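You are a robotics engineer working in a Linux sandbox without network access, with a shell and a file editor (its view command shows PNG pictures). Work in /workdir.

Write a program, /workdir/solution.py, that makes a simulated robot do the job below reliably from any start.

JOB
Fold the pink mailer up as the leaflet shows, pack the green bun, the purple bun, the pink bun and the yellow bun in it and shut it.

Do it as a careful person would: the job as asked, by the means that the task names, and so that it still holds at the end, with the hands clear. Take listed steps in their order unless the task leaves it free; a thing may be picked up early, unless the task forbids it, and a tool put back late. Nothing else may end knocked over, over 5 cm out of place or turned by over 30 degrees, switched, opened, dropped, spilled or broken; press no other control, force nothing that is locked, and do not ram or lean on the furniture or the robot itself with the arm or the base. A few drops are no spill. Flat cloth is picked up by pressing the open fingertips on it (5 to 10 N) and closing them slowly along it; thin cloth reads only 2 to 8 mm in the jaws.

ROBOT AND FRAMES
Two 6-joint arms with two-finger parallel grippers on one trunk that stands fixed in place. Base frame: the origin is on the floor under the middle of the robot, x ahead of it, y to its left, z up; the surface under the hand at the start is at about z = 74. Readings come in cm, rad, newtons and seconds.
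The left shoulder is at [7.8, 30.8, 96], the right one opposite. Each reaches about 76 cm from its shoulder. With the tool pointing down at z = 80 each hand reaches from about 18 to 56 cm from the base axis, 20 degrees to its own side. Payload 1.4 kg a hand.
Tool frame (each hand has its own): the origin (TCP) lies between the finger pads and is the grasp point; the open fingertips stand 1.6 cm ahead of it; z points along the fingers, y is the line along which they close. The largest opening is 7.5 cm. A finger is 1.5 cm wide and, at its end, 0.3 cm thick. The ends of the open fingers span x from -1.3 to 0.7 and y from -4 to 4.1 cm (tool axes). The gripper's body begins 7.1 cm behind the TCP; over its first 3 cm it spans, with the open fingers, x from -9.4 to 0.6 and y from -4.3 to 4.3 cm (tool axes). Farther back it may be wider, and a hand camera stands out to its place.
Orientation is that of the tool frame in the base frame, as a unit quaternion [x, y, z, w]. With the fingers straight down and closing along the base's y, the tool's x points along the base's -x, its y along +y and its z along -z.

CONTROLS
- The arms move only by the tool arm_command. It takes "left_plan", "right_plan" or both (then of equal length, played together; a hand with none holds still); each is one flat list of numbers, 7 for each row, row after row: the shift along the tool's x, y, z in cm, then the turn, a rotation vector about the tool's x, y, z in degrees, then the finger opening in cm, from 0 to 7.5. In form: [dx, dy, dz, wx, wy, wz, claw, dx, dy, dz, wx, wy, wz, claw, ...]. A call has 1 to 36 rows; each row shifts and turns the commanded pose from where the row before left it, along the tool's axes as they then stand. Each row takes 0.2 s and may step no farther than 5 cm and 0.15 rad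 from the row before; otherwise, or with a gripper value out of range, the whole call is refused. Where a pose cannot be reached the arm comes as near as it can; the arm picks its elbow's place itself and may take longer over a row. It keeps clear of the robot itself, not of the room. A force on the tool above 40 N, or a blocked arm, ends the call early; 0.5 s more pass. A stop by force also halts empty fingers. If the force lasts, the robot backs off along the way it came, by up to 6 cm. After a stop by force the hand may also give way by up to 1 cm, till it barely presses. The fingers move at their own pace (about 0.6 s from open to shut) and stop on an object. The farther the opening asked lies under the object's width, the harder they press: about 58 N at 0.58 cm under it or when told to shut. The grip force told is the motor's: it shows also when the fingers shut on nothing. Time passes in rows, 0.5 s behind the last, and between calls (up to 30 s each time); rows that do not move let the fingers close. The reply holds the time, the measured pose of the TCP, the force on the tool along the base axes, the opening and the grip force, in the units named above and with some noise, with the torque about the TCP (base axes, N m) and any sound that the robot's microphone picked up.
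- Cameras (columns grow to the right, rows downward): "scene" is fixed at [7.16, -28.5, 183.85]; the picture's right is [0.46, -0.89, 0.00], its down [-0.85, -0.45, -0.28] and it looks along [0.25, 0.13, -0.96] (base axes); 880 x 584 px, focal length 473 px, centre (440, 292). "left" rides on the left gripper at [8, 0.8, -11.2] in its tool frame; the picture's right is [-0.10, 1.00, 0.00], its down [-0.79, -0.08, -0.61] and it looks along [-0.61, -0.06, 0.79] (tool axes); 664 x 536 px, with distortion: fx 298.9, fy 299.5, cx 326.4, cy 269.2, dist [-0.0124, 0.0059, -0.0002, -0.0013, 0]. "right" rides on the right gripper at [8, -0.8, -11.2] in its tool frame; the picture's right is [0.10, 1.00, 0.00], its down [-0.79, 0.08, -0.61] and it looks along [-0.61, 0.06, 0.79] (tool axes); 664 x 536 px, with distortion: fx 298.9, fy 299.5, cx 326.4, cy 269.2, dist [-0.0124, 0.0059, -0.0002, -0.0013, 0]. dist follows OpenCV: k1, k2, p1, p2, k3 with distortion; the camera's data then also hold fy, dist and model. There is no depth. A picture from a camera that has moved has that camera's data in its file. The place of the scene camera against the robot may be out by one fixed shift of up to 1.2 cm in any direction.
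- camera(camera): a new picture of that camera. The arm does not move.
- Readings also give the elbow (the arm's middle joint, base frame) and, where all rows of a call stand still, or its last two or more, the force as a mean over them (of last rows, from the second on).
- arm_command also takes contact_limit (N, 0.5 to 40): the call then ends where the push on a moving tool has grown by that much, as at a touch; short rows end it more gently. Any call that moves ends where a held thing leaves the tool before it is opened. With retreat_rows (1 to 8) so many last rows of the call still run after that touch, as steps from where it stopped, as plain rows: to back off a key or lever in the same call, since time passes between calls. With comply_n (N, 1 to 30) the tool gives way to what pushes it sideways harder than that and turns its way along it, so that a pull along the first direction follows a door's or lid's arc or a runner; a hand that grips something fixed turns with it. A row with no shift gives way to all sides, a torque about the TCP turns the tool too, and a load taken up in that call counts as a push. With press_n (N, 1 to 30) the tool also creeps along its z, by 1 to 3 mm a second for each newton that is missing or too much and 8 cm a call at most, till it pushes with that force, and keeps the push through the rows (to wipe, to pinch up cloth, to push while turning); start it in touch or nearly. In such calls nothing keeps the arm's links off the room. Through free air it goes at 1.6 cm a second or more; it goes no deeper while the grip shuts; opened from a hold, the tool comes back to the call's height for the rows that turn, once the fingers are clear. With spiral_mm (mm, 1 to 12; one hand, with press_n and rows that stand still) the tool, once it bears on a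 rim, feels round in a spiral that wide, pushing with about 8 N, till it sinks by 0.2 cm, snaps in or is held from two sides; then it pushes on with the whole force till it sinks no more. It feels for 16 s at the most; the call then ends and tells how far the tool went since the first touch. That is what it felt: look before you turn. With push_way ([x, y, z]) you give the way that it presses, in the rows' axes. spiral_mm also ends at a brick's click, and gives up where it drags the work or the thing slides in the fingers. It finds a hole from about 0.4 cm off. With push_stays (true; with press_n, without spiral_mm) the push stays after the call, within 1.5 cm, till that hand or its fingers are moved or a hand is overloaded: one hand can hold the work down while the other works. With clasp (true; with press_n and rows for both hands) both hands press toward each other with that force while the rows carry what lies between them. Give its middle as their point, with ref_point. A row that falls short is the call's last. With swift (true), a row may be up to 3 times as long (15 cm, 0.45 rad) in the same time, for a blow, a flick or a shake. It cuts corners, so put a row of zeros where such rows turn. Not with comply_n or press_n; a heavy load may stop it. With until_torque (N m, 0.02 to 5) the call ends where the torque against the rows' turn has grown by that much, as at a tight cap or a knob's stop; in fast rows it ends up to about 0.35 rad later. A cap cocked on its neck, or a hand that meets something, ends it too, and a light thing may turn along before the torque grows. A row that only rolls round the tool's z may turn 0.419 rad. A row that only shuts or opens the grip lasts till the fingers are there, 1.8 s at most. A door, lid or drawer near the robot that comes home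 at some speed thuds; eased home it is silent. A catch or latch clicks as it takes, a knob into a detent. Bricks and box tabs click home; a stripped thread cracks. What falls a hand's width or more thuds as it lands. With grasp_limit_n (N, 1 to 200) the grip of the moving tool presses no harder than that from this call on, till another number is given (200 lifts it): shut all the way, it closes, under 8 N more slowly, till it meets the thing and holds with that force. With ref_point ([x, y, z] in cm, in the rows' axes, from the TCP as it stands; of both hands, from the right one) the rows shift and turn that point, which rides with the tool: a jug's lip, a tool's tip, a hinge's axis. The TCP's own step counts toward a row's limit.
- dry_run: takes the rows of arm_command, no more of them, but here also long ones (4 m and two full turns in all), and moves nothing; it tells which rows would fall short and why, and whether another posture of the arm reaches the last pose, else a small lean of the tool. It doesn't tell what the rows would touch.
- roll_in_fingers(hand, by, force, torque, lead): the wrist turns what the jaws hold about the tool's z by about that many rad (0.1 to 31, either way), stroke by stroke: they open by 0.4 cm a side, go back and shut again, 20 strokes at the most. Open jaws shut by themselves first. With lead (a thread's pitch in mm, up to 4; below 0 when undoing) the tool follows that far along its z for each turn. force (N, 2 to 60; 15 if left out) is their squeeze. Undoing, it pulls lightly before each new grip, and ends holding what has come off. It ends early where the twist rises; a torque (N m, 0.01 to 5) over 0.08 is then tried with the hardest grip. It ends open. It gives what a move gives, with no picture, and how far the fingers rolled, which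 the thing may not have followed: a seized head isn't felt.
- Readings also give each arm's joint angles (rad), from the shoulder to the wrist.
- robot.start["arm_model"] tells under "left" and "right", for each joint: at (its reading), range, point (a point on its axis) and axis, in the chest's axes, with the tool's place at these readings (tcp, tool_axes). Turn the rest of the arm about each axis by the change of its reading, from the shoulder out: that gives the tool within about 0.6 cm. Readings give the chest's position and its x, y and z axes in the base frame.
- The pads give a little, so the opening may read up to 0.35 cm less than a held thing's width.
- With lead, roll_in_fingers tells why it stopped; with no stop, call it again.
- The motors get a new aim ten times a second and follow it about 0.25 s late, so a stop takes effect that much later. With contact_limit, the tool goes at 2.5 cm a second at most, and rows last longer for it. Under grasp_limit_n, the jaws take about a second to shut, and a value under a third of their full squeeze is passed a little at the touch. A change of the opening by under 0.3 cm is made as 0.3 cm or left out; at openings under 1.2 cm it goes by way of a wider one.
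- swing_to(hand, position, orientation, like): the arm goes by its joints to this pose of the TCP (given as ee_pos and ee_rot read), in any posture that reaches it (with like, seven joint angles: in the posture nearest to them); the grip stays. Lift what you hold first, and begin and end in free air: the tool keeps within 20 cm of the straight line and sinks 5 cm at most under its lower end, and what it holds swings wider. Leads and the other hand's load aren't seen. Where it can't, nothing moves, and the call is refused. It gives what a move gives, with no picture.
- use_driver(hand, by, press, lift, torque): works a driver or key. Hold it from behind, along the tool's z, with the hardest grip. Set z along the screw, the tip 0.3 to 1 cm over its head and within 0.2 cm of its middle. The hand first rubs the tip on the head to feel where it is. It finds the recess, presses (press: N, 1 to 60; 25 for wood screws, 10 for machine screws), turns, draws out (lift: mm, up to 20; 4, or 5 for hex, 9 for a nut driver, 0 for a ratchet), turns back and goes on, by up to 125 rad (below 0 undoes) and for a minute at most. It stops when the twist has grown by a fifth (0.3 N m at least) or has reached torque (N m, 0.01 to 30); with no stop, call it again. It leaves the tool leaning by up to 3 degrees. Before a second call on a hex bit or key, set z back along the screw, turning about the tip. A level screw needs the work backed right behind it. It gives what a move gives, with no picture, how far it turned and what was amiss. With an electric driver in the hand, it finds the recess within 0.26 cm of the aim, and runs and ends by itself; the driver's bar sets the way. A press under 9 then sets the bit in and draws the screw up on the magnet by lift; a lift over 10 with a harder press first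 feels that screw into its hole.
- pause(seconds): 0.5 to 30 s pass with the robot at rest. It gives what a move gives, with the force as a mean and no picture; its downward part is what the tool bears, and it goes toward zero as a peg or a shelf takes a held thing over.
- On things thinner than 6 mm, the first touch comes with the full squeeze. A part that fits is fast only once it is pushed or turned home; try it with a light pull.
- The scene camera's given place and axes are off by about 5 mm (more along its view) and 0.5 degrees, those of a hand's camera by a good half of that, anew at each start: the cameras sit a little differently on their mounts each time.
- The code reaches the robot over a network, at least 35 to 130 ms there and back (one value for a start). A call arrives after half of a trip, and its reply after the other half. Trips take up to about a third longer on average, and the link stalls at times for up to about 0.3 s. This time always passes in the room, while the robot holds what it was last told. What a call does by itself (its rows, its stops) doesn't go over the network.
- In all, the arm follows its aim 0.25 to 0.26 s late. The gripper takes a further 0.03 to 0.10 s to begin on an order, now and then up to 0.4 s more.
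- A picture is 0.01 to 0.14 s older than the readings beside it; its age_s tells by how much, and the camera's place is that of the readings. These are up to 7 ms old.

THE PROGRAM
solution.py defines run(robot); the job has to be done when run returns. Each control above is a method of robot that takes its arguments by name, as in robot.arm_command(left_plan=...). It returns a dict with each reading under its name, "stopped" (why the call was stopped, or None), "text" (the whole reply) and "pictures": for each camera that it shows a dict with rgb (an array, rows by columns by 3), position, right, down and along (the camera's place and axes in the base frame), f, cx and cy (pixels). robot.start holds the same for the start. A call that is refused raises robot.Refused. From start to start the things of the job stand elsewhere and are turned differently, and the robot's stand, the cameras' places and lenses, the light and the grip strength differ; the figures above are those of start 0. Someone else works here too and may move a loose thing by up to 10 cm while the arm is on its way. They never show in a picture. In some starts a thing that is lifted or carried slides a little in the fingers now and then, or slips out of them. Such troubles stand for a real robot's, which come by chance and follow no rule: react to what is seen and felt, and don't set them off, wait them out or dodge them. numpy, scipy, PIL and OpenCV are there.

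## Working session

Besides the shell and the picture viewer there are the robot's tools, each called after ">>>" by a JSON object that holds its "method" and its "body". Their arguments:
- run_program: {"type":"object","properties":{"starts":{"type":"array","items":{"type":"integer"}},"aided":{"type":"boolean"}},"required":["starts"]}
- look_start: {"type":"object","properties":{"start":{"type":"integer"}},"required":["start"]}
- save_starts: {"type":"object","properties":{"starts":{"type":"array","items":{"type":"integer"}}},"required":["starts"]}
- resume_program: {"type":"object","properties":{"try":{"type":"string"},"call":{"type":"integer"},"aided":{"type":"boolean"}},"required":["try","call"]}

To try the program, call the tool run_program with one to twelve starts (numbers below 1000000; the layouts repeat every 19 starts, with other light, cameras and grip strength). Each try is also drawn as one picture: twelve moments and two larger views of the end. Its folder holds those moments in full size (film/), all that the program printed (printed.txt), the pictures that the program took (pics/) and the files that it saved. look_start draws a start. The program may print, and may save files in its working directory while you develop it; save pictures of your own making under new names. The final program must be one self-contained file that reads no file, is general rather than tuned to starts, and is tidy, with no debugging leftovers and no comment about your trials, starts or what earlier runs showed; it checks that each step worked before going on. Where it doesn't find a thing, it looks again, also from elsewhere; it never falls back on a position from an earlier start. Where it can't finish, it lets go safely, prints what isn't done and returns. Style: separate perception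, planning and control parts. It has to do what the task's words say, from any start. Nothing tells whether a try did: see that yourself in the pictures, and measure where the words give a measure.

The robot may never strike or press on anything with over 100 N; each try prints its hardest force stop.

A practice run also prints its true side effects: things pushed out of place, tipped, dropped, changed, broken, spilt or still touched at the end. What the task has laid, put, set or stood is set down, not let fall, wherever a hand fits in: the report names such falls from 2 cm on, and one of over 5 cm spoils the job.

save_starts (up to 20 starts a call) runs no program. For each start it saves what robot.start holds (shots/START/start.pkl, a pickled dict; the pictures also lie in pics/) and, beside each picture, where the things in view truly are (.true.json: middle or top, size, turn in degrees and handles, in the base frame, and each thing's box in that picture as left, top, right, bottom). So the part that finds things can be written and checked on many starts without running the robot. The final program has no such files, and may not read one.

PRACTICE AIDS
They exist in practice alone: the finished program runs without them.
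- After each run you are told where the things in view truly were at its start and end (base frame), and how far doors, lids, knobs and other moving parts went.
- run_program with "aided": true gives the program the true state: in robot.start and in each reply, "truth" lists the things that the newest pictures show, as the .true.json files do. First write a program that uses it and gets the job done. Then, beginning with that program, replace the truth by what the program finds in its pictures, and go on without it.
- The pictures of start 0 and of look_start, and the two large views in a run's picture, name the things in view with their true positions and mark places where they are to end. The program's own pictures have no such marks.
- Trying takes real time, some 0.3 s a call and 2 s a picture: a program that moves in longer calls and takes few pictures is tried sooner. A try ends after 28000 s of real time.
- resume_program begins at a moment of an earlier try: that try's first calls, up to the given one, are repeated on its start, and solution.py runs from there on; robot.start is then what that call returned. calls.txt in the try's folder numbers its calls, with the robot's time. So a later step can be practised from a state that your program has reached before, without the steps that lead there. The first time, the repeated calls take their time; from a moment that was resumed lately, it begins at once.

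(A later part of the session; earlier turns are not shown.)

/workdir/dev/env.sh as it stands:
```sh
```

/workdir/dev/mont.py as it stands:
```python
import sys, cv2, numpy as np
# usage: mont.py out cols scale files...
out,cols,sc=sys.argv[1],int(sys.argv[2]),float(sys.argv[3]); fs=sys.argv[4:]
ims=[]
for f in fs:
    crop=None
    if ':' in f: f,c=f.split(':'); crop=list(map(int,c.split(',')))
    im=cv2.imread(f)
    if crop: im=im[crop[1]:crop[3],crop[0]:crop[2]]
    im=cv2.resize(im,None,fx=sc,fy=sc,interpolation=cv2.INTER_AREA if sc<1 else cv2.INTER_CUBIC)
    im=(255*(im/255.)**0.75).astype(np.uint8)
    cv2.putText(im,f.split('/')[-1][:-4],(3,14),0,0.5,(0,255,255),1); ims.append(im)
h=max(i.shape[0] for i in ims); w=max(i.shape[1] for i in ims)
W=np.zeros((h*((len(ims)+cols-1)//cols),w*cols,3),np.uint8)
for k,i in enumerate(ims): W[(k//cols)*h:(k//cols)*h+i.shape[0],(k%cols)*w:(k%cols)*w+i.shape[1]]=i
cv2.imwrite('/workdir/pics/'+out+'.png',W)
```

```bash
cd /workdir/dev; cat src/40_control* src/60_job*
```

```text
# ======================================================================== control

class Rig:
    """Both arms, driven by true poses in the base frame."""
    ROWS_PER_CALL = 36

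    def __init__(self, robot):
        self.robot = robot
        self.state = robot.start
        self.aim = {h: self.read(h) for h in HANDS}
        self.opening = {h: float(min(7.5, self.width(h))) for h in HANDS}
        self.cal = {h: Calibration(h, inverse(self.read(h)) @ View(h, robot.start["pictures"][h]).told) for h in HANDS}
        self.card_colour = {}
        self.scene_pose = None

    def read(self, hand):
        pose = shift(*self.state[hand + "_ee_pos"])
        pose[:3, :3] = Rotation.from_quat(self.state[hand + "_ee_rot"]).as_matrix()
        return pose

    def at(self, hand):
        """Where the tool truly is."""
        return self.cal[hand].true(self.read(hand))

    def goal(self, hand):
        """Where the tool is told to be."""
        return self.cal[hand].true(self.aim[hand])

    def lag(self, hand):
        """How far the tool is held off its goal."""
        return self.at(hand)[:3, 3] - self.goal(hand)[:3, 3]

    def force(self, hand):
        return np.array(self.state.get(hand + "_mean force", self.state[hand + "_ft_force"]), float)

    def width(self, hand):
        return float(self.state[hand + "_width"])

    def heard(self, sound):
        return any(line.startswith("heard") and sound in line for line in self.state["text"].splitlines())

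    def look(self, camera):
        view = View(camera, self.robot.camera(camera=camera)["pictures"][camera])
        if camera in HANDS:
            cal = self.cal[camera]
            view.read = view.told @ inverse(cal.nominal_mount)
            view.pose = cal.true(view.read) @ cal.mount()
        elif self.scene_pose is not None:
            view.pose = self.scene_pose
        if camera in self.card_colour:
            view.classify(self.card_colour[camera])
        return view

    def rows(self, hand, poses, opening=None, step=3.0, swing=7.0, rest=0):
        """Rows (pose, opening) through the given poses, at most `step` cm and `swing` degrees each."""
        opening = self.opening[hand] if opening is None else opening
        last, rows = self.goal(hand), []
        for pose in [poses] if isinstance(poses, np.ndarray) else poses:
            change = untwist(inverse(last) @ pose)
            count = max(1, int(np.ceil(max(np.linalg.norm(change[:3]) / step, np.linalg.norm(change[3:]) / swing) - 0.01)))
            rows += [(blend(last, pose, (i + 1) / count), opening) for i in range(count)]
            last = pose
        return rows + [(last, opening)] * rest

    def route_rows(self, hand, way, opening):
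        """Rows along a route: long ones in the open and short ones near things."""
        poses = [self.cal[hand].frames(q)[-1] for q, _ in way]
        costs = [0.0]
        for a, b, (_, gap) in zip(poses, poses[1:], way[1:]):
            change = untwist(inverse(a) @ b)
            pace = float(np.clip(0.35 + 0.25 * gap, 0.35, 1.0))
            costs.append(costs[-1] + 1e-6 + max(np.linalg.norm(change[:3]) / 4.4, np.linalg.norm(change[3:]) / 7.8) / pace)
        joints = np.array([q for q, _ in way])
        stops = np.linspace(0, costs[-1], int(costs[-1]) + 2)[1:]
        joints = np.stack([np.interp(stops, costs, column) for column in joints.T], 1)
        return self.rows(hand, [self.cal[hand].frames(q)[-1] for q in joints], opening, step=4.8, swing=8.4)

    def play(self, plans, holding=True, **options):
        """Play rows for one or both hands. A stop is a setback, but not that of a hand that isn't meant to hold."""
        first, count = 0, max(len(rows) for rows in plans.values())
        while first < count:
            call, aims, end = {}, {}, min(count, first + self.ROWS_PER_CALL)
            for hand, rows in plans.items():
                flat, last = [], self.aim[hand]
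                for i in range(first, end):
                    pose, self.opening[hand] = rows[min(i, len(rows) - 1)]
                    target = self.cal[hand].read_for(pose)
                    flat += [round(float(x), 4) for x in (*untwist(inverse(last) @ target), self.opening[hand])]
                    last = target
                call[hand + "_plan"], aims[hand] = flat, last
            self.state = self.robot.arm_command(**call, **options)
            self.aim.update(aims)
            for hand in HANDS:
                if (self.state["stopped"] and hand in plans) or hand + " hand out of reach" in self.state["text"]:
                    self.aim[hand] = self.read(hand)
            if self.state["stopped"]:
                row = re.search(r"stopped in row (\d+).*left the tool", self.state["text"])
                if holding or not row:
                    raise Setback("the arm was stopped: %s" % self.state["stopped"])
                end = first + max(1, int(row.group(1)) - 1)
            first = end

    def move(self, hand, poses, opening=None, step=3.0, swing=7.0, rest=0, **options):
        self.play({hand: self.rows(hand, poses, opening, step, swing, rest)}, **options)

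    def nudge(self, hand, by, **options):
        self.move(hand, shift(*by) @ self.goal(hand), **options)

    def insist(self, hand, pose, most=1.5):
        """Lead the goal beyond the pose till the soft arm is there in spite of what pushes it back."""
        for _ in range(3):
            miss = pose[:3, 3] - self.at(hand)[:3, 3]
            lead = self.goal(hand)[:3, 3] + miss - pose[:3, 3]
            if np.linalg.norm(miss) < 0.15:
                return
            self.move(hand, shift(*lead * min(1, most / np.linalg.norm(lead))) @ pose)

    def follow(self, hand, rows, step=1.0, swing=5.0, **options):
        """Pass through the rows (pose, opening), changing the opening evenly on the way."""
        fine, (last, width) = [], (self.goal(hand), self.opening[hand])
        for pose, opening in rows:
            change = untwist(inverse(last) @ pose)
            count = int(max(np.linalg.norm(change[:3]) / step, np.linalg.norm(change[3:]) / swing, abs(opening - width) / step)) + 1
            fine += [(blend(last, pose, s), width + s * (opening - width)) for s in np.arange(1, count + 1) / count]
            last, width = pose, opening
        self.play({hand: fine}, holding=False, **options)

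    def wait(self, seconds):
        self.state = self.robot.pause(seconds=seconds)

    def touch_down(self, hand, pose):
        """Go down onto what is expected at this pose. Returns how much higher it was met."""
        for depth in (0.5, 0.9, 1.3):
            self.move(hand, [shift(0, 0, 0.4) @ pose, shift(0, 0, -depth) @ pose][depth > 0.5:], step=1.5, rest=1)
            if self.lag(hand)[2] > 0.25:
                return self.at(hand)[2, 3] - pose[2, 3]
        raise Setback("the fingers met nothing to bear on")


# ======================================================================== the job

def parked(hand):
    return place((27, 42 * SIDE[hand], 99), upright(hand))


class Hands:
    """Looking, and moving about among the things."""

    def __init__(self, robot):
        self.rig = Rig(robot)
        self.world = World(self.rig.cal)

    @property
    def mailer(self):
        return self.world.mailer

    @mailer.setter
    def mailer(self, mailer):
        self.world.mailer = mailer

    def survey(self):
        """Find the flat blank, the leaflet and the table's edge in the scene picture."""
        rig, world = self.rig, self.world
        rig.play({h: rig.rows(h, parked(h), 7.5, step=4) for h in HANDS})
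        scene = rig.look("scene")
        blank, _ = search_blank([scene])
        if blank is None:
            raise Unfinished("the mailer was not found")
        rig.card_colour["scene"] = scene.card_colour()
        scene.classify(rig.card_colour["scene"])
        for _ in range(2):
            fit = Fit([scene], Mailer(blank), {}, place_spread=(3, 3, 5))
            blank, scene.pose = fit.mailer.pose, fit.cameras[0]
        self.mailer, rig.scene_pose = fit.mailer, scene.pose
        world.leaflet = leaflet_dots(find_leaflet([scene])[0])
        world.table_edge = find_table_edge([scene])
        note("survey", pose3(blank), fit.share(), "leaflet", world.leaflet[[0, 432]], "edge", world.table_edge)  # DEV

    def calibrate(self):
        """Look at the flat blank from several postures to learn each arm's errors."""
        rig, blank = self.rig, self.mailer.pose
        x, y = np.clip(blank[:2, 3], (30, -14), (38, 14))
        postures = [((2, 16, 22), (0.1, -0.1), 10), ((2, 16, 10), (0.0, -0.1), 90), ((-2, 12, 8), (0.1, -0.7), 85),
                    ((9, 14, 9), (0.5, -0.4), 30), ((3, 24, 8), (-0.2, 0.1), 0), ((3, 14, 9), (-0.1, -0.5), 0),
                    ((8, 18, 12), (0.2, 0.0), 50)]
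        seen = {h: [] for h in HANDS}
        for (dx, dy, dz), (lean_x, lean_y), roll in postures:
            plans = {}
            for h in HANDS:
                s = SIDE[h]
                attitude = aim((lean_x, s * lean_y, -1), (-cosd(roll), s * sind(roll), 0))
                plans[h] = rig.rows(h, place((x + dx, y + s * dy, TABLE + dz), attitude), step=4, swing=8)
            rig.play(plans)
            for h in HANDS:
                view = rig.look(h)
                camera, covariance, share = fit_camera_to_blank(view, blank, len(rig.cal[h].views) < 3)
                note("cal", h, share, untwist(inverse(view.pose) @ camera))  # DEV
                if share > 0.55:
                    rig.cal[h].add(view.read, camera, covariance)
                    seen[h].append(view)
        for h in HANDS:
            cal = rig.cal[h]
            if len(seen[h]) < 4:
                raise Unfinished("the %s camera did not make out the flat mailer" % h)
            rig.card_colour[h] = np.median([view.card_colour() for view in seen[h]], axis=0)
            tips = find_fingertips(seen[h], cal.mount())
            if tips is not None:
                cal.fingertips = (FINGERTIPS, tips)
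                cal.solve()
            note("x", cal.x)  # DEV

    def other_arm(self, hand):
        other = OTHER[hand]
        return self.world.arm(other, self.rig.goal(other), self.rig.opening[other])

    def go(self, hand, pose, opening=None):
        """Move to a pose by a free way."""
        rig, cal = self.rig, self.rig.cal[hand]
        opening = rig.opening[hand] if opening is None else opening
        room = Room(cal, np.vstack([self.mailer.dots(), self.world.things()]), self.other_arm(hand))
        end = cal.joints_for(pose)
        way = None if joint_margin(end) < 1 else room.route(arm_joints(hand, rig.aim[hand]), end, max(opening, rig.opening[hand]))
        if way is None:
            note("no way", hand, joint_margin(end), end is not None and room.gaps(end, opening), room.gaps(arm_joints(hand, rig.aim[hand]), opening))  # DEV
            raise Setback("no free way for the %s hand" % hand)
        rig.play({hand: rig.route_rows(hand, way, opening)})

    def best_pose(self, hand, poses, width=0.0, other_arm=None, **how):
        """The first of the poses that has the most room."""
        other_arm = self.other_arm(hand) if other_arm is None else other_arm
        scored = [(self.world.hand_score(hand, self.mailer, p, width, other_arm, **how) - 0.01 * i, p) for i, p in enumerate(poses)]
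        note("best pose", hand, np.argmax([s for s, _ in scored]), "%.2f" % max(s for s, _ in scored))  # DEV
        return max(scored, key=lambda found: found[0])[1]

    def stand_by(self, hand):
        """Take the hand out of the way, to where its camera sees the mailer."""
        self.go(hand, self.best_pose(hand, watch_poses(hand, apply(self.mailer.pose, (0, 6 * SIDE[hand], 3))), 3.0), 3.0)

    def observe(self, cameras, scans=(), loose=2.0):
        """Bring the model up to date from new pictures. `scans` names creases with the angles that they may have."""
        views = [self.rig.look(camera) for camera in cameras]
        spreads = {name: 0.5 if name.endswith(("top", "inner", "outer")) and abs(angle) < 1 else loose
                   for name, angle in self.mailer.angles.items() if name not in self.mailer.locked()}
        spreads["base"] = 4.0 if self.mailer.angles["base"] > 3 else 0.1
        spreads.update({name: 8.0 for name, _ in scans})
        fit = self.fit(views, self.mailer, spreads, scans)
        if fit.share()[0] < 0.55:
            found = self.fit(views, search_mailer(views, self.mailer), spreads, scans)
            fit = max(fit, found, key=lambda f: f.support.sum())
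        report(self, views, fit)  # DEV
        if fit.share()[0] < 0.4:
            raise Setback("the mailer was not made out")
        self.mailer = fit.mailer
        return fit

    @staticmethod
    def fit(views, mailer, spreads, scans):
        for _ in range(2):
            for name, angles in scans:
                mailer = mailer.folded({name: scan_crease(views, mailer, name, angles)[0]})
            fit = Fit(views, mailer, spreads)
            mailer = fit.mailer
        return fit

    def hold_down(self, hand, spots, busy):
        """Press the card on the table at one of the spots, clear of the other hand at its `busy` pose."""
        width = 4.0
        poses = [self.mailer.pose @ place((x, y, CARD), upright(hand, roll), (0, 0, TIP)) for x, y in spots for roll in (0, 40, 90, -40)]
        pose = self.best_pose(hand, poses, width, self.world.arm(OTHER[hand], busy, 5.0), touching=True)
        self.go(hand, shift(0, 0, 2.5) @ pose, width)
        higher = self.rig.touch_down(hand, pose)
        self.rig.move(hand, shift(0, 0, higher - 0.7) @ pose)
        show(self, hand, "hold %.2f" % higher)  # DEV

    def lift_off(self, hand):
        self.rig.nudge(hand, (0, 0, 3.5))

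    def pinch(self, hand):
        """Shut the fingers on a flap."""
        self.rig.move(hand, self.rig.goal(hand), 0.0, rest=3, grasp_limit_n=200)
        show(self, hand, "pinch %.2f" % self.rig.width(hand))  # DEV
        if not 0.08 < self.rig.width(hand) < 0.7:
            raise Setback("the %s hand missed a flap" % hand)

    def take(self, grip, opening=3.0, back=4.0, bend=(), scans=(), cameras=()):
        """Take hold of a flap that stands free. Shutting the fingers changes the creases by `bend`."""
        def held():
            return self.mailer.folded({name: self.mailer.angles[name] + by for name, by in bend})

        hand = grip.hand
        self.go(hand, grip.pose(held()) @ shift(0, 0, -back), opening)
        self.observe([hand, *cameras], scans)
        self.rig.move(hand, [grip.pose(held()) @ shift(0, 0, -back), grip.pose(held())], step=1.5)
        self.pinch(hand)
        self.mailer = held()

    def let_go(self, hand, opening=3.0, back=4.0):
        pose = self.rig.goal(hand)
        self.rig.play({hand: [(pose, opening)] * 2 + self.rig.rows(hand, pose @ shift(0, 0, -back), opening, step=1.5)})

    def lead(self, grip, states, press=0.0, pace=1.0):
        """Lead the held flap through these states of the mailer."""
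        poses, last = [], self.mailer
        for state in states:
            change = untwist(inverse(grip.pose(last)) @ grip.pose(state))
            count = int(max(np.linalg.norm(change[:3]) / 1.5, np.linalg.norm(change[3:]) / 5) / pace) + 1
            poses += [shift(0, 0, -press) @ grip.pose(m) for m in between(last, state, count)]
            last = state
        self.rig.move(grip.hand, poses)
        self.mailer = last
        show(self, grip.hand, "led w %.2f" % self.rig.width(grip.hand))  # DEV
        if self.rig.width(grip.hand) < 0.08:
            raise Setback("a flap slipped from the %s hand" % grip.hand)


class Job(Hands):
    LIFT = 72.0

    def poke(self, hand):
        """Rub the back ear's edge up with one pad, till the ear stays off the table."""
        rig, ear, reach = self.rig, hand + " back ear", 4.75
        self.go(hand, poke_pose(hand, self.mailer, reach + 0.8, 2.5), POKE_WIDTH)
        self.observe([hand])
        table = rig.touch_down(hand, poke_pose(hand, self.mailer, reach + 0.8, 0.0))
        show(self, hand, "table %.2f" % table)  # DEV
        path = [(reach + 0.8, -0.1), (reach - 1.3, -0.1), (reach - 1.3, -0.1)]
        path += [(reach * cosd(a) - 1.3, reach * sind(a)) for a in (3, 6, 10, 15, 20, 25, 30, 35, 40, 42, 42, 42)]
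        rig.move(hand, [poke_pose(hand, self.mailer, out, table + up) for out, up in path], step=0.6)
        show(self, hand, "poked")  # DEV
        rig.move(hand, poke_pose(hand, self.mailer, reach + 1.5, 4.0), step=1.5)
        self.observe([hand], [(ear, np.arange(0, 30, 2.0))])
        if self.mailer.angles[ear] < 7:
            raise Setback("the ear did not come up")

    def lift_back_wall(self):
        """Raise the back wall and the lid by an ear. Returns the grip, which goes on holding it."""
        rig, world = self.rig, self.world

        def score(grip):
            return min(world.hand_score(grip.hand, self.mailer, pose, POKE_WIDTH, touching=True) for pose in
                       (poke_pose(grip.hand, self.mailer, 5.5, 0), *scoop_poses(grip, self.mailer))) + 0.01 * SIDE[grip.hand] * yaw_of(self.mailer.pose)

        grip = max((ear_grip(h, "back", 20, 3.25, 3.2) for h in HANDS), key=score)
        hand, helper = grip.hand, OTHER[grip.hand]
        self.hold_down(helper, [(7.9, y * SIDE[helper]) for y in (7, 3)], poke_pose(hand, self.mailer, 3, 0))
        self.poke(hand)
        beside, around = scoop_poses(grip, self.mailer)
        self.go(hand, shift(0, 0, 2) @ beside, SCOOP_WIDTH)
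        rig.move(hand, [beside, around], step=1.2)
        self.pinch(hand)
        self.mailer = self.mailer.folded({grip.panel: SCOOP_ANGLE})
        self.lift_off(helper)
        self.stand_by(helper)
        here = self.mailer.pose
        wish = (here[0, 3], -SIDE[hand] * here[1, 3], -SIDE[hand] * yaw_of(here))
        stand = world.best_stand(hand, wish, lambda p: world.held_score(grip, lift_states(grip, self.mailer.moved(p), self.LIFT)))
        self.lead(grip, [self.mailer.moved(stand)], press=-0.1)
        self.lead(grip, lift_states(grip, self.mailer, self.LIFT), press=0.1)
        rig.wait(5)
        self.lead(grip, [self.mailer.folded({"back": rest_after(self.LIFT), grip.panel: 35})])
        return grip

    def carry(self, grip, wish, score):
        """Slide the mailer, with its creases at rest, to the best place near the wished one."""
        stand = self.world.best_stand(grip.hand, wish, lambda pose: score(self.mailer.moved(pose)))
        self.lead(grip, [self.mailer.moved(stand)], press=-0.1)

    def crease(self, grip, wish, peak):
        """Hold a wall bent well past its goal, and ease it back to where it rests."""
        wall = HINGES[grip.panel][0]
        self.carry(grip, wish, lambda m: self.world.held_score(grip, [m] + crease_states(grip, m, peak + 4)))
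        states = crease_states(grip, self.mailer, peak + 4)
        self.lead(grip, states, press=0.15)
        self.rig.look(OTHER[grip.hand])  # DEV
        show(self, grip.hand, "peak")  # DEV
        self.rig.wait(8)
        self.lead(grip, states[-2:0:-1] + [self.mailer.folded({wall: rest_after(peak), grip.panel: 0})])

    def change_hands(self, first):
        """Pass the back wall to the other hand, whose ear is still flat, and give its crease a first set."""
        world, second = self.world, ear_grip(OTHER[first.hand], "back")

        def score(m):
            raised = m.folded({"back": 58})
            return min(world.held_score(first, [m, raised]),
                       world.held_score(second, [raised] + between(raised, m.folded({"back": 120}), 3), 4.0))

        self.carry(first, (35, -6, 8), score)
        self.lead(first, [self.mailer.folded({"back": 60})], press=0.1)
        self.take(second, scans=[("back", np.arange(45, 66, 3.0))])
        self.let_go(first.hand)
        self.mailer = self.mailer.folded({first.panel: 24})
        self.stand_by(first.hand)
        self.lead(second, [self.mailer.folded({"back": 75})], press=0.1)
        self.crease(second, (37, 0, 0), 153)
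        return second

    def take_front_wall(self, back_grip):
        """One hand tips the front off the table, and the other takes the front wall by its ear."""
        world, grip = self.world, ear_grip(OTHER[back_grip.hand], "front", 40)

        def tipped(m):
            return m.folded({"base": 24, "back": m.angles["back"] - 9})

        def score(m):
            held = tipped(m).folded({"base": 20, "front": 14})
            return min(world.held_score(back_grip, [tipped(m), m], 4.0),
                       world.held_score(grip, [held, m.folded({"front": 55}), m.folded({"front": 106})], 4.0))

        self.carry(back_grip, (36, -8, -22), score)
        rest = self.mailer.angles["back"]
        self.lead(back_grip, [tipped(self.mailer)], press=0.05)
        self.take(grip, bend=[("base", -4), ("front", 14)], scans=[("base", np.arange(14, 30, 2.0))], cameras=["scene"])
        self.let_go(back_grip.hand)
        self.stand_by(back_grip.hand)
        self.lead(grip, [self.mailer.folded({"base": 0, "front": 55, "back": rest - 11})])
        return grip

    def raise_walls(self):
        back = self.change_hands(self.lift_back_wall())
        save(self, "back1")  # DEV
        front = self.take_front_wall(back)
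        save(self, "front1")  # DEV
        self.finish_walls(front)

    def finish_walls(self, front):
        self.lead(front, [self.mailer.folded({"front": 75})], press=0.1)
        self.crease(front, (36, 8, 10), 124)
        self.carry(front, (38, 0, 0), lambda m: self.world.held_score(front, [m], 4.0))
        self.let_go(front.hand)
        self.stand_by(front.hand)
        self.observe([*HANDS, "scene"], [("back", np.arange(60, 100, 3.0)), ("front", np.arange(55, 90, 3.0))])
        save(self, "walls")  # DEV

    def steady(self, hand):
        """Take the mailer by its front wall."""
        grip = wall_grip(hand)
        self.take(grip, 3.5, 4.5)
        return grip

    def present(self, grip, poses):
        """Bring the mailer to where the other hand reaches `poses(mailer)` well, and hold it down there."""
        world, hand = self.world, OTHER[grip.hand]
        here = self.mailer.pose
        self.lead(grip, [self.mailer.folded({"front": 88})])
        self.carry(grip, (here[0, 3], -SIDE[grip.hand] * here[1, 3], -SIDE[grip.hand] * yaw_of(here)), lambda m: min(
            world.stand_score(m), world.reach_score(grip.hand, m, [grip.pose(m), grip.pose(m) @ shift(0, 0, -5)]),
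            world.reach_score(hand, m, poses(m))))
        self.lead(grip, [self.mailer], press=0.5)

    def release(self, grip):
        self.lead(grip, [self.mailer])
        self.let_go(grip.hand, 3.5, 4.5)
        self.stand_by(grip.hand)

    def fold_flap(self, grip, kind, peak=152):
        rig, hand = self.rig, OTHER[grip.hand]
        ear = hand + " " + kind
        self.present(grip, lambda m: [push_pose(hand, m, kind, a) @ shift(0, 0, -back) for a, back in ((-20, 4), (-20, 0), (62, 5), (peak, 0))])

        def sweep(first, last):
            return [(push_pose(hand, self.mailer, kind, a), 0.0) for a in np.linspace(first, last, int(abs(last - first) / 12) + 2)]

        self.go(hand, push_pose(hand, self.mailer, kind, self.mailer.angles[ear] - 20) @ shift(0, 0, -4), 0.0)
        self.observe([hand])
        rows = sweep(self.mailer.angles[ear] - 20, peak)
        rig.follow(hand, [(rows[0][0] @ shift(0, 0, -4), 0.0)] + rows)
        show(self, hand, "ear pushed")  # DEV
        rig.insist(hand, rows[-1][0])
        rig.look(hand)  # DEV
        show(self, hand, "ear insisted")  # DEV
        rig.wait(5)
        rows = sweep(peak, 62)
        rig.follow(hand, rows + [(rows[-1][0] @ shift(0, 0, -5), 0.0)], step=1.5, swing=7)
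        self.mailer = self.mailer.folded({ear: rest_after(peak)})
        self.observe([hand], [(ear, np.arange(40, 112, 3.0))])

    def straighten(self, hand):
        """Pull the back wall upright by the lid's wing."""
        grip = wing_grip(hand)
        self.take(grip)
        self.lead(grip, [self.mailer.folded({"back": 92, "lid": 3, grip.panel: 5})])
        self.rig.wait(3)
        self.lead(grip, [self.mailer.folded({"back": 87, "lid": 0, grip.panel: 2})])
        self.let_go(hand)
        self.observe([hand], [("back", np.arange(70, 93, 2.0))])

    def raise_end(self, grip):
        """Tip the mailer so that the other hand gets under its end flap, and push that flap upright."""
        rig, hand = self.rig, OTHER[grip.hand]
        self.present(grip, lambda m: [end_push_row(hand, m, 4, 0, 4.4, 60, -3.0)[0] @ shift(0, 0, -4), end_push_row(hand, m, 80, 30, 4.4, 60)[0]])
        flat = self.mailer
        self.lead(grip, [flat.folded({"base": 18})])
        under = end_push_row(hand, flat, 4, 0, 4.4, 60, -3.0)[0]
        self.go(hand, under @ shift(0, 0, -4), 0.0)
        self.observe([hand], [("base", np.arange(10, 24, 2.0))])
        rig.move(hand, under, step=1.5)
        rig.follow(hand, [end_push_row(hand, flat, 18, 4, 4.4, 60, -3.0)])
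        self.lead(grip, [flat], press=0.5)
        show(self, hand, "under")  # DEV
        rig.follow(hand, [end_push_row(hand, flat, a, a / 3, 4.4, 60, -3.0 + a / 32) for a in (30, 45, 60, 80)])
        rig.look(hand)  # DEV
        show(self, hand, "upright")  # DEV
        rows = [end_push_row(hand, flat, a, a / 4, 4.4, 60) for a in (60, 38)]
        rig.follow(hand, rows + [(rows[-1][0] @ shift(0, 0, -4), 0.0)], step=1.5)
        self.mailer = end_state(hand, flat, 42, 10)
        self.observe([hand], [(hand + " outer", np.arange(20, 62, 3.0))])

    def roll_end(self, hand):
        """Push the end flap up, and roll its inner wall over between the fingers till the tab stands in its slot."""
        rig = self.rig
        outer = self.mailer.angles[hand + " outer"] - 8
        self.go(hand, end_push_row(hand, self.mailer, outer, 10, 4.4, 60)[0] @ shift(0, 0, -3), 0.0)
        self.observe([hand])
        rig.follow(hand, [end_push_row(hand, self.mailer, a, a / 3, 4.4, 60) for a in np.linspace(outer, 78, 4)])
        rig.follow(hand, [roll_row(hand, self.mailer, *a) for a in ROLL], step=0.7)
        show(self, hand, "rolled w %.2f" % rig.width(hand))  # DEV
        home = roll_row(hand, self.mailer, 90, 180, 4.9)[0]
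        rig.move(hand, home, 0.0, step=0.2, rest=5, holding=False, grasp_limit_n=35)
        show(self, hand, "squeezed w %.2f" % rig.width(hand))  # DEV
        if not 0.6 < rig.width(hand) < 1.15:
            raise Setback("the inner wall did not come home")
        rig.play({hand: [(home, 1.3), (home, 1.3), (shift(0, 0, -0.3) @ home, 1.3), (shift(0, 0, -0.3) @ home, 1.3)]}, holding=False, grasp_limit_n=200)
        show(self, hand, "eased w %.2f" % rig.width(hand))  # DEV
        self.let_go(hand, 2.5, 8)
        self.mailer = self.mailer.folded({hand + " outer": 90, hand + " top": 78, hand + " inner": 102})
        self.observe([hand])

    def seat_end(self, hand):
        """Press on the rolled wall's top till its tab clicks."""
        rig = self.rig
        rig.move(hand, seat_pose(hand, self.mailer, 8.0), 0.0, rest=2, holding=False)
        rig.insist(hand, seat_pose(hand, self.mailer, 7.6))
        rig.nudge(hand, (0, 0, -1.8), step=0.5, rest=1)
        show(self, hand, "pressed %s" % rig.heard("click"))  # DEV
        rig.nudge(hand, (0, 0, 3.5))
        self.mailer = self.mailer.folded({hand + " outer": 90, hand + " top": 90, hand + " inner": 90})
```

```bash
cd /workdir/dev; cat devtail.py build.sh env.sh x1.py; cat fake.py fz.py; cat /tmp/f2.py /tmp/k1.py 2>/dev/null | head -80
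```

```text
# ---------------------------------------------------------------- development aids
import pickle, os, time, json
np.set_printoptions(precision=2, suppress=True, linewidth=220)
def note(*a):
    with open('log.txt', 'a') as f: f.write(' '.join('%.2f' % x if isinstance(x, float) else str(x) for x in a) + '\n')
def views_px(v, cal, tips):
    l = apply(inverse(cal.mount()), FINGERTIPS); return ((tips - l[:, :2] / l[:, 2:]) * v.f).ravel()
class Spy:
    def __init__(s, robot, n=0):
        s.r = robot; s.n = n; s.start = robot.start; s.Refused = robot.Refused; s.truth = {}; s.now = []; s.t = 0; s.see(robot.start)
    def see(s, r):
        if r.get('truth'):
            s.now = r['truth']
            for t in r['truth']: s.truth[t['name']] = t
        s.t = r.get('t', s.t)
    def __getattr__(s, k):
        f = getattr(s.r, k)
        def call(**kw):
            r = f(**kw); s.n += 1; s.see(r)
            if k not in ('camera', 'dry_run'):
                extra = [l[:170] for l in r['text'].split('\n') if not l.startswith(('t:', 'left_', 'right_', 'chest', 'left joints allow', 'right joints allow', 'stops so far'))]
                if extra: note('  !! call', s.n, extra)
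            return r
        return call
def ang(job):
    spy = job.rig.robot; ab = lambda n: ''.join(x[0] for x in n.replace('pink mailer ', '').split())
    m = spy.truth.get('pink mailer')
    if m is None: return ''
    return '(%.1f %.1f %.0f%s) ' % (m['centre'][0], m['centre'][1], (m['yaw'] + 180) % 180 - 90, ' tilt%d' % m['tilt'] if m['tilt'] else '') + ' '.join('%s=%.1f' % (ab(t['name']), t['now']) for t in sorted(spy.now, key=lambda t: t['name']) if abs(t.get('now', 0)) > 0.7)
def pose3(p): return '%.2f %.2f %.1f'%(p[0,3],p[1,3],yaw_of(p))
def abbr(n): return ''.join(x[0] for x in n.split())
def show(job, h, tag='', spot=(0, 0, 0)):
    rig = job.rig; Fi = inverse(job.mailer.pose); p = apply(Fi @ rig.at(h), spot); c = apply(Fi @ rig.goal(h), spot); f = Fi[:3, :3] @ rig.force(h)
    r = Fi[:3,:3] @ rig.goal(h)[:3,:3] @ untwist(inverse(rig.goal(h)) @ rig.at(h))[3:]
    note('t%d #%d'%(rig.robot.t,rig.robot.n), tag, h[0], 'p %.1f %.1f %.1f' % tuple(p), 'e %.2f %.2f %.2f' % tuple(p - c), 'r %.1f %.1f %.1f'%tuple(r), 'F %.0f %.0f %.0f' % tuple(f), '|', ang(job))
def report(job, views, fit):
    m=fit.mailer; spy=job.rig.robot
    note('t%d #%d see'%(spy.t,spy.n), ''.join(v.name[0] for v in views), pose3(m.pose), 'moved', untwist(inverse(job.mailer.pose)@m.pose)[[0,1,5]], 'share %.2f/%d'%fit.share(), ' '.join('%s=%.0f'%(abbr(n),a) for n,a in m.angles.items() if abs(a)>2.5), '|', ang(job))
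    for v,c in zip(views,fit.cameras):
        told=v.pose; v.pose=c; o=Outline(v,m); s=o.support(); cov=o.covered(); v.pose=told; im=v.rgb[...,::-1].copy()
        for p,ss,cc in zip(o.pixels,s,cov):
            cv2.circle(im,tuple(int(x) for x in np.round(p*16)),18,(160,160,160) if cc else (0,200,0) if ss>0.5 else (255,0,0) if ss>0.2 else (0,0,255),-1,cv2.LINE_AA,4)
        cv2.imwrite('fit_%03d_%s.jpg'%(spy.n,v.name),im)
    pickle.dump((job.mailer,m,[(v.name,v.pose,v.lens,v.dist,cv2.imencode('.png',v.rgb)[1],job.rig.card_colour[v.name]) for v in views],tang(job)),open('obs_%03d.pkl'%spy.n,'wb'))
def true_buns(job):
    for n,t in job.rig.robot.truth.items():
        if n.endswith(' bun'): job.world.buns[n.split()[0]]=on_table(t['centre'][0],t['centre'][1],t['yaw'])
def guarded(f):
    def run(robot):
        try: f(robot)
        except Exception:
            import traceback; note(traceback.format_exc())
    return run
def save(job, name):
    spy = job.rig.robot; job.rig.robot = None
    pickle.dump((job.__dict__, spy.n), open('ck_%s.pkl' % name, 'wb')); job.rig.robot = spy
    note('== checkpoint', name, 'call', spy.n, 't', float(spy.t), ang(job))
class _U(pickle.Unpickler):
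    def find_class(s, m, n): return globals()[n] if n in globals() and not m.startswith(('numpy', 'scipy', 'builtins')) else super().find_class(m, n)
def load(robot, run, name):
    d, n = _U(open('/workdir/runs/%s/ck_%s.pkl' % (run, name), 'rb')).load()
    job = Job.__new__(Job); job.__dict__.update(d); job.rig.robot = Spy(robot, n); job.mailer = Mailer(job.mailer.pose, job.mailer.angles); return job
TN = {'front': 'front wall', 'back': 'back wall', 'lid': 'lid', 'tuck': 'tuck flap'}
for _s in HANDS: TN.update({_s+' front ear': _s+' front ear', _s+' back ear': _s+' back ear', _s+' wing': _s+' lid wing', _s+' outer': _s+' outer wall', _s+' top': _s+' wall top', _s+' inner': _s+' inner wall'})
def tang(job):
    tr = job.rig.robot.truth
    return {k: float(tr['pink mailer '+v]['now']) for k, v in TN.items() if 'pink mailer '+v in tr}
import sys, types
_m = types.ModuleType('solmod'); sys.modules['solmod'] = _m
for _k, _v in list(globals().items()):
    if isinstance(_v, type) and _v.__module__ == __name__: _v.__module__ = 'solmod'; setattr(_m, _k, _v)
def margin(job,h,p):
    q=job.rig.cal[h].joints_for(p)
    return -99 if q is None else np.degrees(np.minimum(q-JOINT_LOW,JOINT_HIGH-q).min())
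def resync(job, robot, n):
    rig=job.rig; rig.state=robot.start; rig.robot.n=n
    for h in HANDS: rig.aim[h]=rig.read(h); rig.opening[h]=0.0 if rig.width(h)<0.7 else min(7.5,rig.width(h))
#!/bin/bash
# usage: build.sh exp.py  -> dev solution with an experiment tail
cd /workdir/dev; cat src/[0-8]*.py devtail.py $1 > /workdir/solution.py; cat src/[0-8]*.py devtail.py > /workdir/dev/sol.py; python3 -m py_compile /workdir/solution.py
@guarded
def run(robot):
    job=load(robot,'047_start10','wing1'); rig=job.rig
    job.mailer=job.mailer.folded({'base':0})
    g=wall_grip('right'); t=tuck_grip('left')
    job.carry(g,(40,-10,-10),lambda m:min(job.world.held_score(t,[m,m.folded({'tuck':86})],4.0),job.world.reach_score('right',m,[g.pose(m)])))
    job.lead(g,[job.mailer],press=0.5)
    job.take(t); job.lead(t,[job.mailer.folded({'tuck':85})]); rig.look('scene'); show(job,'left','peak'); rig.wait(6)
    job.lead(t,[job.mailer.folded({'tuck':49})]); job.let_go('left'); job.stand_by('left')
    job.carry(g,(34,0,0),lambda m:job.world.reach_score('right',m,[g.pose(m)])); job.release(g)
    job.observe([*HANDS,'scene'],[('tuck',np.arange(30,70,3.0))])
    g=job.steady('left'); job.fold_flap(g,'wing',145); job.stand_by('right')
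    job.carry(g,(34,0,0),lambda m:job.world.reach_score('left',m,[g.pose(m)])); job.release(g); job.observe([*HANDS,'scene']); save(job,'ready')
    h='right'; m=job.mailer
    def step(tag,rows):
        rig.follow(h,rows); rig.look('left'); show(job,h,tag+' w %.1f'%rig.width(h))
    first=lid_row(h,m,-8,1.5,12,7.5)
    job.go(h,shift(0,0,5)@first[0],7.5); job.observe([h]); m=job.mailer
    step('behind',[lid_row(h,m,-8,1.5,12,7.5)])
    step('lid 30',[lid_row(h,m,a,1.5+a/100,12-a/5,7.5) for a in (5,18,30)])
    step('lid 55',[lid_row(h,m,a,1.5+a/100,12-a/5,7.5) for a in (42,55)])
    step('touch',[tuck_row(h,m,55,45,2.2,3.6)])
    for lid,tuck in ((53,70),(51,95),(50,116),(57,118),(64,116)): step('%d %d'%(lid,tuck),[tuck_row(h,m,lid,tuck,2.4,3.5)])
    step('open',[lid_row(h,m,66,2.4,15,5.5)])
    for a in (75,85,90,93): step('lid %d'%a,[lid_row(h,m,a,2.4,10,5.5)])
    rig.wait(8); rig.nudge(h,(0,0,6)); job.mailer=m.folded({'lid':90,'tuck':90}); job.stand_by(h); rig.wait(20); job.observe([*HANDS,'scene']); show(job,h,'end')
"""Ideal kinematic stand-in for the robot: finds planning failures without the simulator."""
import sys, pickle, types, traceback
import sol
from sol import *
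import util
LAY=pickle.load(open('/workdir/dev/layouts.pkl','rb'))
LOG=[]
def fnote(*a): LOG.append(' '.join('%.2f'%x if isinstance(x,float) else str(x) for x in a))
sol.note=fnote; sol.show=lambda *a,**k:None; sol.save=lambda job,name:fnote('==',name,'t %.0f'%job.rig.robot.t); sol.report=lambda *a:None
class Fake:
    Refused=RuntimeError
    def __init__(s,i):
        s.start=util.start(i%19); s.st=dict(s.start); s.t=0; s.n=0; s.pose={}
        for h in HANDS:
            p=shift(*s.st[h+'_ee_pos']); p[:3,:3]=Rotation.from_quat(s.st[h+'_ee_rot']).as_matrix(); s.pose[h]=p
    def arm_command(s,**k):
        for h in HANDS:
            if h+'_plan' not in k: continue
            R=np.reshape(k[h+'_plan'],(-1,7)); worst=99
            for r in R:
                if np.linalg.norm(r[:3])>5 or (np.linalg.norm(r[3:6])>8.59) or not 0<=r[6]<=7.5: fnote('!! bad row',r)
                s.pose[h]=s.pose[h]@twist(r); worst=min(worst,joint_margin(arm_joints(h,s.pose[h])))
            if worst<2: fnote('!! joint margin',h,worst,[f.name for f in traceback.extract_stack()[-7:-2]])
            s.st[h+'_ee_pos']=s.pose[h][:3,3]; s.st[h+'_ee_rot']=Rotation.from_matrix(s.pose[h][:3,:3]).as_quat(); s.st[h+'_width']=max(R[-1,6],0.2)
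        s.t+=0.2*len(R)+0.6; s.n+=1; s.st['stopped']=None; s.st['text']=''; return dict(s.st)
    def pause(s,seconds): s.t+=seconds; return dict(s.st)
def make(i,buns=True):
    job=Job(Fake(i)); box,leaf,edge=LAY[i%19]
    for c in job.rig.cal.values(): c.x[:]=0
    job.mailer=Mailer(box if np.ndim(box)==2 else on_table(*box)); job.world.leaflet=leaflet_dots(leaf); job.world.table_edge=edge
    if buns:
        for n,t in util.truth(i%19).items():
            if n.endswith(' bun') and 'goal' not in n: job.world.buns[n.split()[0]]=on_table(t['centre'][0],t['centre'][1],t['yaw'])
    job.rig.play({h: job.rig.rows(h, parked(h), 7.5, step=4) for h in HANDS})
    return job
def fobserve(self,cameras,scans=(),**k):
    for n,a in scans:
        if n.endswith('back ear') and max(a)<40: self.mailer=self.mailer.folded({n:13})
    self.rig.robot.pics=getattr(self.rig.robot,'pics',0)+len(cameras)
Hands.observe=fobserve
Rig.look=lambda s,c:None
Rig.touch_down=lambda s,h,p:(s.move(h,p),0.0)[1]
def attempt(i,f,buns=False,verbose=False):
    LOG.clear(); t=time.time(); job=make(i,buns)
    try: f(job); res='ok'
    except Exception as e: res='FAIL '+repr(e)+' '+' '.join(x.name for x in traceback.extract_tb(e.__traceback__)[2:]); 
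    low=[l for l in LOG if l.startswith(('!!','no way')) or (l.startswith(('stand','best pose')) and float(l.split()[-1])<0.3)]
    print(i,res,'t %.0f calls %d cpu %.0f'%(job.rig.robot.t,job.rig.robot.n,time.time()-t))
    for l in (LOG if verbose else low): print('    ',l[:230])
    return job
import sys; sys.path.insert(0,'/workdir/dev')
from sol import *
import itertools
LAY=pickle.load(open('/workdir/dev/layouts.pkl','rb'))
CAL={h:Calibration(h,np.eye(4)) for h in HANDS}
for c in CAL.values(): c.x[:]=0
NEAR=leaflet_dots(on_table(57,2,0))
def face(m,name,pt,ang,flip):
    z=np.array([cosd(ang),sind(ang),0]); return m.frame(name)@place((pt[0],pt[1],0.15),aim(z,np.cross((0,0,flip),z)))
def ear_grasp(m,side,wall,psi,R=9.4,Y=15.7):
    s=SIDE[side]; e=1 if wall=='back' else -1
    z=np.array([-e*sind(psi),-s*cosd(psi),0]); return m.frame(side+' '+wall+' ear')@place((e*R,s*Y,0.15),aim(z,(-e,0,0)))
def ev(h,m,pose,w=0.0,other=None,leaf=NEAR,held=True):
    q=CAL[h].joints_for(pose)
    if q is None: return {'j':-9,'jn':0}
    d=m.dots()
    if held: d=d[(apply(inverse(pose),d)[:,2]<-0.5)]
    ob=None if other is None or CAL[OTHER[h]].joints_for(other[0]) is None else whole_arm_balls(CAL[OTHER[h]].frames(CAL[OTHER[h]].joints_for(other[0])),other[1])
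    g=Room(CAL[h],np.vstack([d,leaf]),ob).gaps(q,w); mj=np.degrees(np.minimum(q-JOINT_LOW,JOINT_HIGH-q))
    g['j']=mj.min()/10; g['jn']=mj.argmin()+1
    md=m.dots(); g['cardplate']=PLATE.distance(md).min(); L=apply(inverse(on_table(57,2,0)@turn('y',LEAFLET_LEAN)),md); g['cardleaf']=(-L[:,0]).min() if leaf is NEAR else 9
    return g
def worst(es):
    o={}
    for e in es:
        for k,v in e.items():
            if k!='jn' and v<o.get(k,99):
                o[k]=v
                if k=='j': o['jn']=e['jn']
    return o
def score(o): return min(v+(0.5 if k=='hand' else 0) for k,v in o.items() if k!='jn')
def fmt(o): return ' '.join('%s %.1f'%(k+(str(o['jn']) if k=='j' else ''),v) for k,v in o.items() if k!='jn' and v<2.9)
def best(tag,gen,*params,top=3):
    res=[]
    for p in itertools.product(*params):
        o=worst([ev(*a) for a in gen(*p)]); res.append((score(o),p,fmt(o)))
    res.sort(key=lambda r:-r[0])
    for r in res[:top]: print(tag,'%.1f'%r[0],r[1],r[2])
def tipped(pose,a):
    h=shift(5.15,0,0); return pose@h@turn('y',a)@inverse(h)
from fz import *
TRAY={'front':88,'back':88,'left wing':86,'right wing':86,'tuck':48}
for s in HANDS: TRAY.update({s+' front ear':90,s+' back ear':90,s+' outer':90,s+' top':90,s+' inner':90})
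def gen(x,y,yaw):
    m=Mailer(on_table(x,y,yaw),TRAY); h='right'; r=lid_row(h,m,-8,1.5,12,7.5)
    o=[(h,m,shift(0,0,5)@r[0],7.5),(h,m,*r),(h,m.folded({'lid':55}),*lid_row(h,m,55,2,1,7.5))]
    for lid,tuck in ((55,45),(50,116),(64,116)): o.append((h,m.folded({'lid':lid,'tuck':tuck}),*tuck_row(h,m,lid,tuck,2.4,3.5)))
    return o+[(h,m.folded({'lid':90,'tuck':90}),*lid_row(h,m,90,2.4,10,5.5))]
best('shut',gen,(30,34,38),(-8,0,8),(-10,0,10),top=8)
best('shut',gen,(34,),(0,),(0,),top=8)
m=Mailer(np.eye(4),TRAY)
for lid,tuck in ((55,45),(53,70),(51,95),(50,116),(57,118),(64,116)):
    p,w=tuck_row('right',m,lid,tuck,2.4,3.5); print(lid,tuck,p[:3,3],p[:3,2],w)
from fake import *
def f(job):
    job.raise_walls()
    g=job.steady('right'); job.fold_ear(g,'back'); job.stand_by('left'); job.fold_ear(g,'front')
for i in map(int,sys.argv[1:]): attempt(i,f,verbose=len(sys.argv)==2)
```

```bash
cd /workdir; ls runs/048_start10 runs/048_start10/pics runs/048_start10/film; grep -v '^cal' runs/048_start10/log.txt | sed -E 's/ (rbe|rfe|riw|row|rwt|lbe|lfe|liw|low|lwt|lo|lt|li|ro|rt|ri)=[0-9.]+//g' | cut -c1-260 | tail -50; ls start0/pics; ls shots/0 shots/0/pics
```

```text
runs/048_start10:
calls.txt
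ck_ready.pkl
film
film.png
fit_317_left.jpg
fit_332_left.jpg
fit_332_right.jpg
fit_332_scene.jpg
fit_334_left.jpg
fit_341_right.jpg
fit_347_right.jpg
fit_355_left.jpg
fit_355_right.jpg
fit_355_scene.jpg
fit_357_right.jpg
log.txt
obs_317.pkl
obs_332.pkl
obs_334.pkl
obs_341.pkl
obs_347.pkl
obs_355.pkl
obs_357.pkl
pics
printed.txt
solution.py

runs/048_start10/film:
00_474s.png
01_501s.png
02_501s.png
03_529s.png
04_536s.png
05_550s.png
06_550s.png
07_573s.png
08_605s.png
09_612s.png
10_612s.png
11_630s.png

runs/048_start10/pics:
376_scene.json
376_scene.png
380_left.json
380_left.png
384_scene.json
384_scene.png
393_left.json
393_left.png
394_right.json
394_right.png
395_scene.json
395_scene.png
397_left.json
397_left.png
404_right.json
404_right.png
407_right.json
407_right.png
410_right.json
410_right.png
417_left.json
417_left.png
418_right.json
418_right.png
419_scene.json
419_scene.png
421_right.json
421_right.png
423_left.json
423_left.png
425_left.json
425_left.png
427_left.json
427_left.png
429_left.json
429_left.png
431_left.json
431_left.png
433_left.json
433_left.png
435_left.json
435_left.png
437_left.json
437_left.png
t580 #337 led w 0.20 l p -5.2 9.1 4.1 e 0.16 -0.22 -0.98 r -1.0 -0.1 -0.7 F 2 -0 -0 | (34.2 5.4 -18 tilt2) bw=90.1 fw=86.3 llw=85.9 l=1.5 tf=68.7
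stand [32.85 -5.95 17.34] [30.85  6.05 -6.66] 0.25
t583 #338 led w 0.20 l p -5.4 9.1 4.5 e -0.09 -0.20 -0.62 r -0.7 0.4 -0.6 F -0 1 -0 | (32.0 -6.6 5 tilt1) bw=90.2 fw=88.7 llw=85.9 l=1.5 tf=45.7
t584 #339 led w 0.20 l p -5.4 9.2 3.9 e -0.07 -0.13 -0.64 r -0.6 0.5 -0.6 F -1 1 1 | (32.0 -6.5 6 tilt1) bw=90.2 fw=88.8 llw=85.9 l=1.5 tf=45.7
t587 #341 see r 30.53 -6.35 5.7 moved [-0.36 -0.26 -0.99] share 0.47/124 f=88 b=91 t=46 lw=86 rw=10 | (32.0 -6.5 6 tilt1) bw=90.2 fw=88.8 llw=85.9 rlw=11.6
t592 #342 ear pushed r p 0.7 -9.8 12.1 e -0.48 -0.36 -0.50 r -0.3 1.0 0.5 F 1 -2 -0 | (32.1 -6.4 6 tilt1) fw=89.0 rlw=131.0
t593 #344 ear insisted r p 1.2 -9.3 12.6 e -0.53 -0.27 -0.49 r -0.3 0.6 0.5 F -1 -1 -0 | (32.1 -6.4 6 tilt1) fw=88.9 rlw=137.3 tf=45.5
t601 #347 see r 30.56 -6.55 6.5 moved [ 0.02 -0.2   0.82] share 0.57/144 f=90 b=89 t=46 lw=86 rw=81 | (32.1 -6.4 6 tilt1) bw=89.9 fw=88.9 llw=85.9 rlw=80.2
best pose right 1 1.49
stand [34  0  0] [ 32.   8. -18.] 1.50
t606 #349 led w 0.20 l p -5.3 9.2 4.4 e -0.12 -0.05 -0.72 r -0.5 0.7 -0.7 F -1 -0 -0 | (33.3 -8.3 17 tilt1) bw=89.9 fw=88.9 llw=85.9 tf=45.5
t607 #350 led w 0.20 l p -5.3 9.3 4.4 e -0.09 -0.03 -0.67 r -0.5 0.7 -0.5 F 0 1 -1 | (33.3 -8.3 17 tilt1) bw=89.9 fw=88.9 llw=85.9 tf=45.5
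best pose left 0 1.50
t612 #355 see lrs 31.84 -7.99 17.0 moved [-0.14  0.06 -1.03] share 0.62/765 f=90 b=89 t=45 lw=87 rw=79 | (33.3 -8.3 17) llw=85.8 rlw=80.1 tf=45.5
== checkpoint ready call 355 t 612.10 (33.3 -8.3 17) llw=85.8 rlw=80.1 tf=45.5
t615 #357 see r 31.78 -8.11 17.4 moved [-0.1 -0.1  0.4] share 0.63/108 f=89 b=88 t=48 lw=88 rw=79 | (33.3 -8.3 17) bw=89.9 fw=89.1 llw=85.8 rlw=80.1 tf=45.5
t617 #359 behind w 7.5 r p 2.3 -0.4 14.9 e -0.45 -0.12 -0.59 r 0.1 0.6 0.1 F 1 1 1 | (33.3 -8.3 17) bw=89.9 fw=89.1 llw=85.8 rlw=80.1 tf=45.5
t619 #361 lid 30 w 7.5 r p -2.7 -0.4 14.5 e -0.25 -0.15 -0.35 r -0.4 -0.1 0.4 F -1 -0 -0 | (29.6 -9.5 18 tilt1) bw=90.3 fw=89.3 llw=85.8 l=1.9 rlw=80.1 tf=45.4
t621 #363 lid 55 w 7.5 r p -3.4 -0.5 13.4 e 1.40 -0.24 0.53 r -0.6 -4.6 0.7 F -0 -4 21 | (28.6 -9.7 16 tilt2) bw=90.6 fw=89.4 llw=85.8 l=2.0 rlw=80.1 tf=51.1
t622 #365 touch w 7.5 r p -1.1 -0.6 13.5 e 2.14 -0.33 0.31 r -0.4 -6.4 0.5 F 2 -4 21 | (28.7 -9.7 16 tilt12) bw=90.6 fw=89.4 llw=85.8 l=2.0 rlw=80.1 tf=53.3
t623 #367 53 70 w 7.5 r p -1.4 -0.6 13.2 e 1.69 -0.27 0.43 r -0.4 -4.9 0.4 F 1 -1 16 | (28.6 -9.7 16 tilt8) bw=90.5 fw=89.4 llw=85.8 l=2.0 rlw=80.1 tf=60.2
t625 #369 51 95 w 7.2 r p -1.6 -0.4 12.9 e 1.20 -0.11 0.51 r -0.2 -4.0 0.2 F 1 -0 11 | (28.5 -9.7 15 tilt5) bw=90.5 fw=89.4 llw=85.8 l=2.0 rlw=80.1 tf=66.1
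t626 #371 50 116 w 7.2 r p -1.7 -0.4 12.5 e 0.81 -0.15 0.44 r -0.3 -3.0 0.2 F -1 -1 8 | (28.4 -9.7 15 tilt1) bw=90.5 fw=89.4 llw=85.8 l=2.0 tf=75.2
t628 #373 57 118 w 7.1 r p -2.1 -0.4 12.1 e 0.98 -0.10 1.08 r 0.2 -4.1 0.1 F -2 -0 11 | (28.4 -9.7 15) bw=90.5 fw=89.4 llw=85.8 l=6.5 tf=79.3
  !! call 374 ['stopped in row 2 (right hand): the held thing left the tool; the commanded pose is now the measured one']
Traceback (most recent call last):
  File "solution.py", line 1784, in run
    try: f(robot)
         ~^^^^^^^
  File "solution.py", line 1834, in run
    for lid,tuck in ((53,70),(51,95),(50,116),(57,118),(64,116)): step('%d %d'%(lid,tuck),[tuck_row(h,m,lid,tuck,2.4,3.5)])
                                                                  ~~~~^^^^^^^^^^^^^^^^^^^^^^^^^^^^^^^^^^^^^^^^^^^^^^^^^^^^^
  File "solution.py", line 1827, in step
    rig.follow(h,rows); rig.look('left'); show(job,h,tag+' w %.1f'%rig.width(h))
    ~~~~~~~~~~^^^^^^^^
  File "solution.py", line 1323, in follow
    self.play({hand: fine}, holding=False, **options)
    ~~~~~~~~~^^^^^^^^^^^^^^^^^^^^^^^^^^^^^^^^^^^^^^^^
  File "solution.py", line 1288, in play
    self.state = self.robot.arm_command(**call, **options)
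                 ~~~~~~~~~~~~~~~~~~~~~~^^^^^^^^^^^^^^^^^^^
  File "solution.py", line 1753, in call
    r = f(**kw); s.n += 1; s.see(r)
Refused: row 1 steps farther than a row can; nothing moved

000_left.json
000_left.png
000_right.json
000_right.png
000_scene.json
000_scene.png
shots/0:
pics
start.pkl

shots/0/pics:
000_left.json
000_left.png
000_left.true.json
000_right.json
000_right.png
000_right.true.json
000_scene.json
000_scene.png
000_scene.true.json
```

```bash
cd /workdir/dev; . env.sh; P=../runs/048_start10/pics; python3 mont.py m 3 0.9 $P/417_left.png $P/418_right.png $P/419_scene.png:200,50,800,540 $P/423_left.png $P/427_left.png $P/437_left.png; ls pics/m.png ../pics/m.png 2>/dev/null
```

```text
../pics/m.png
```

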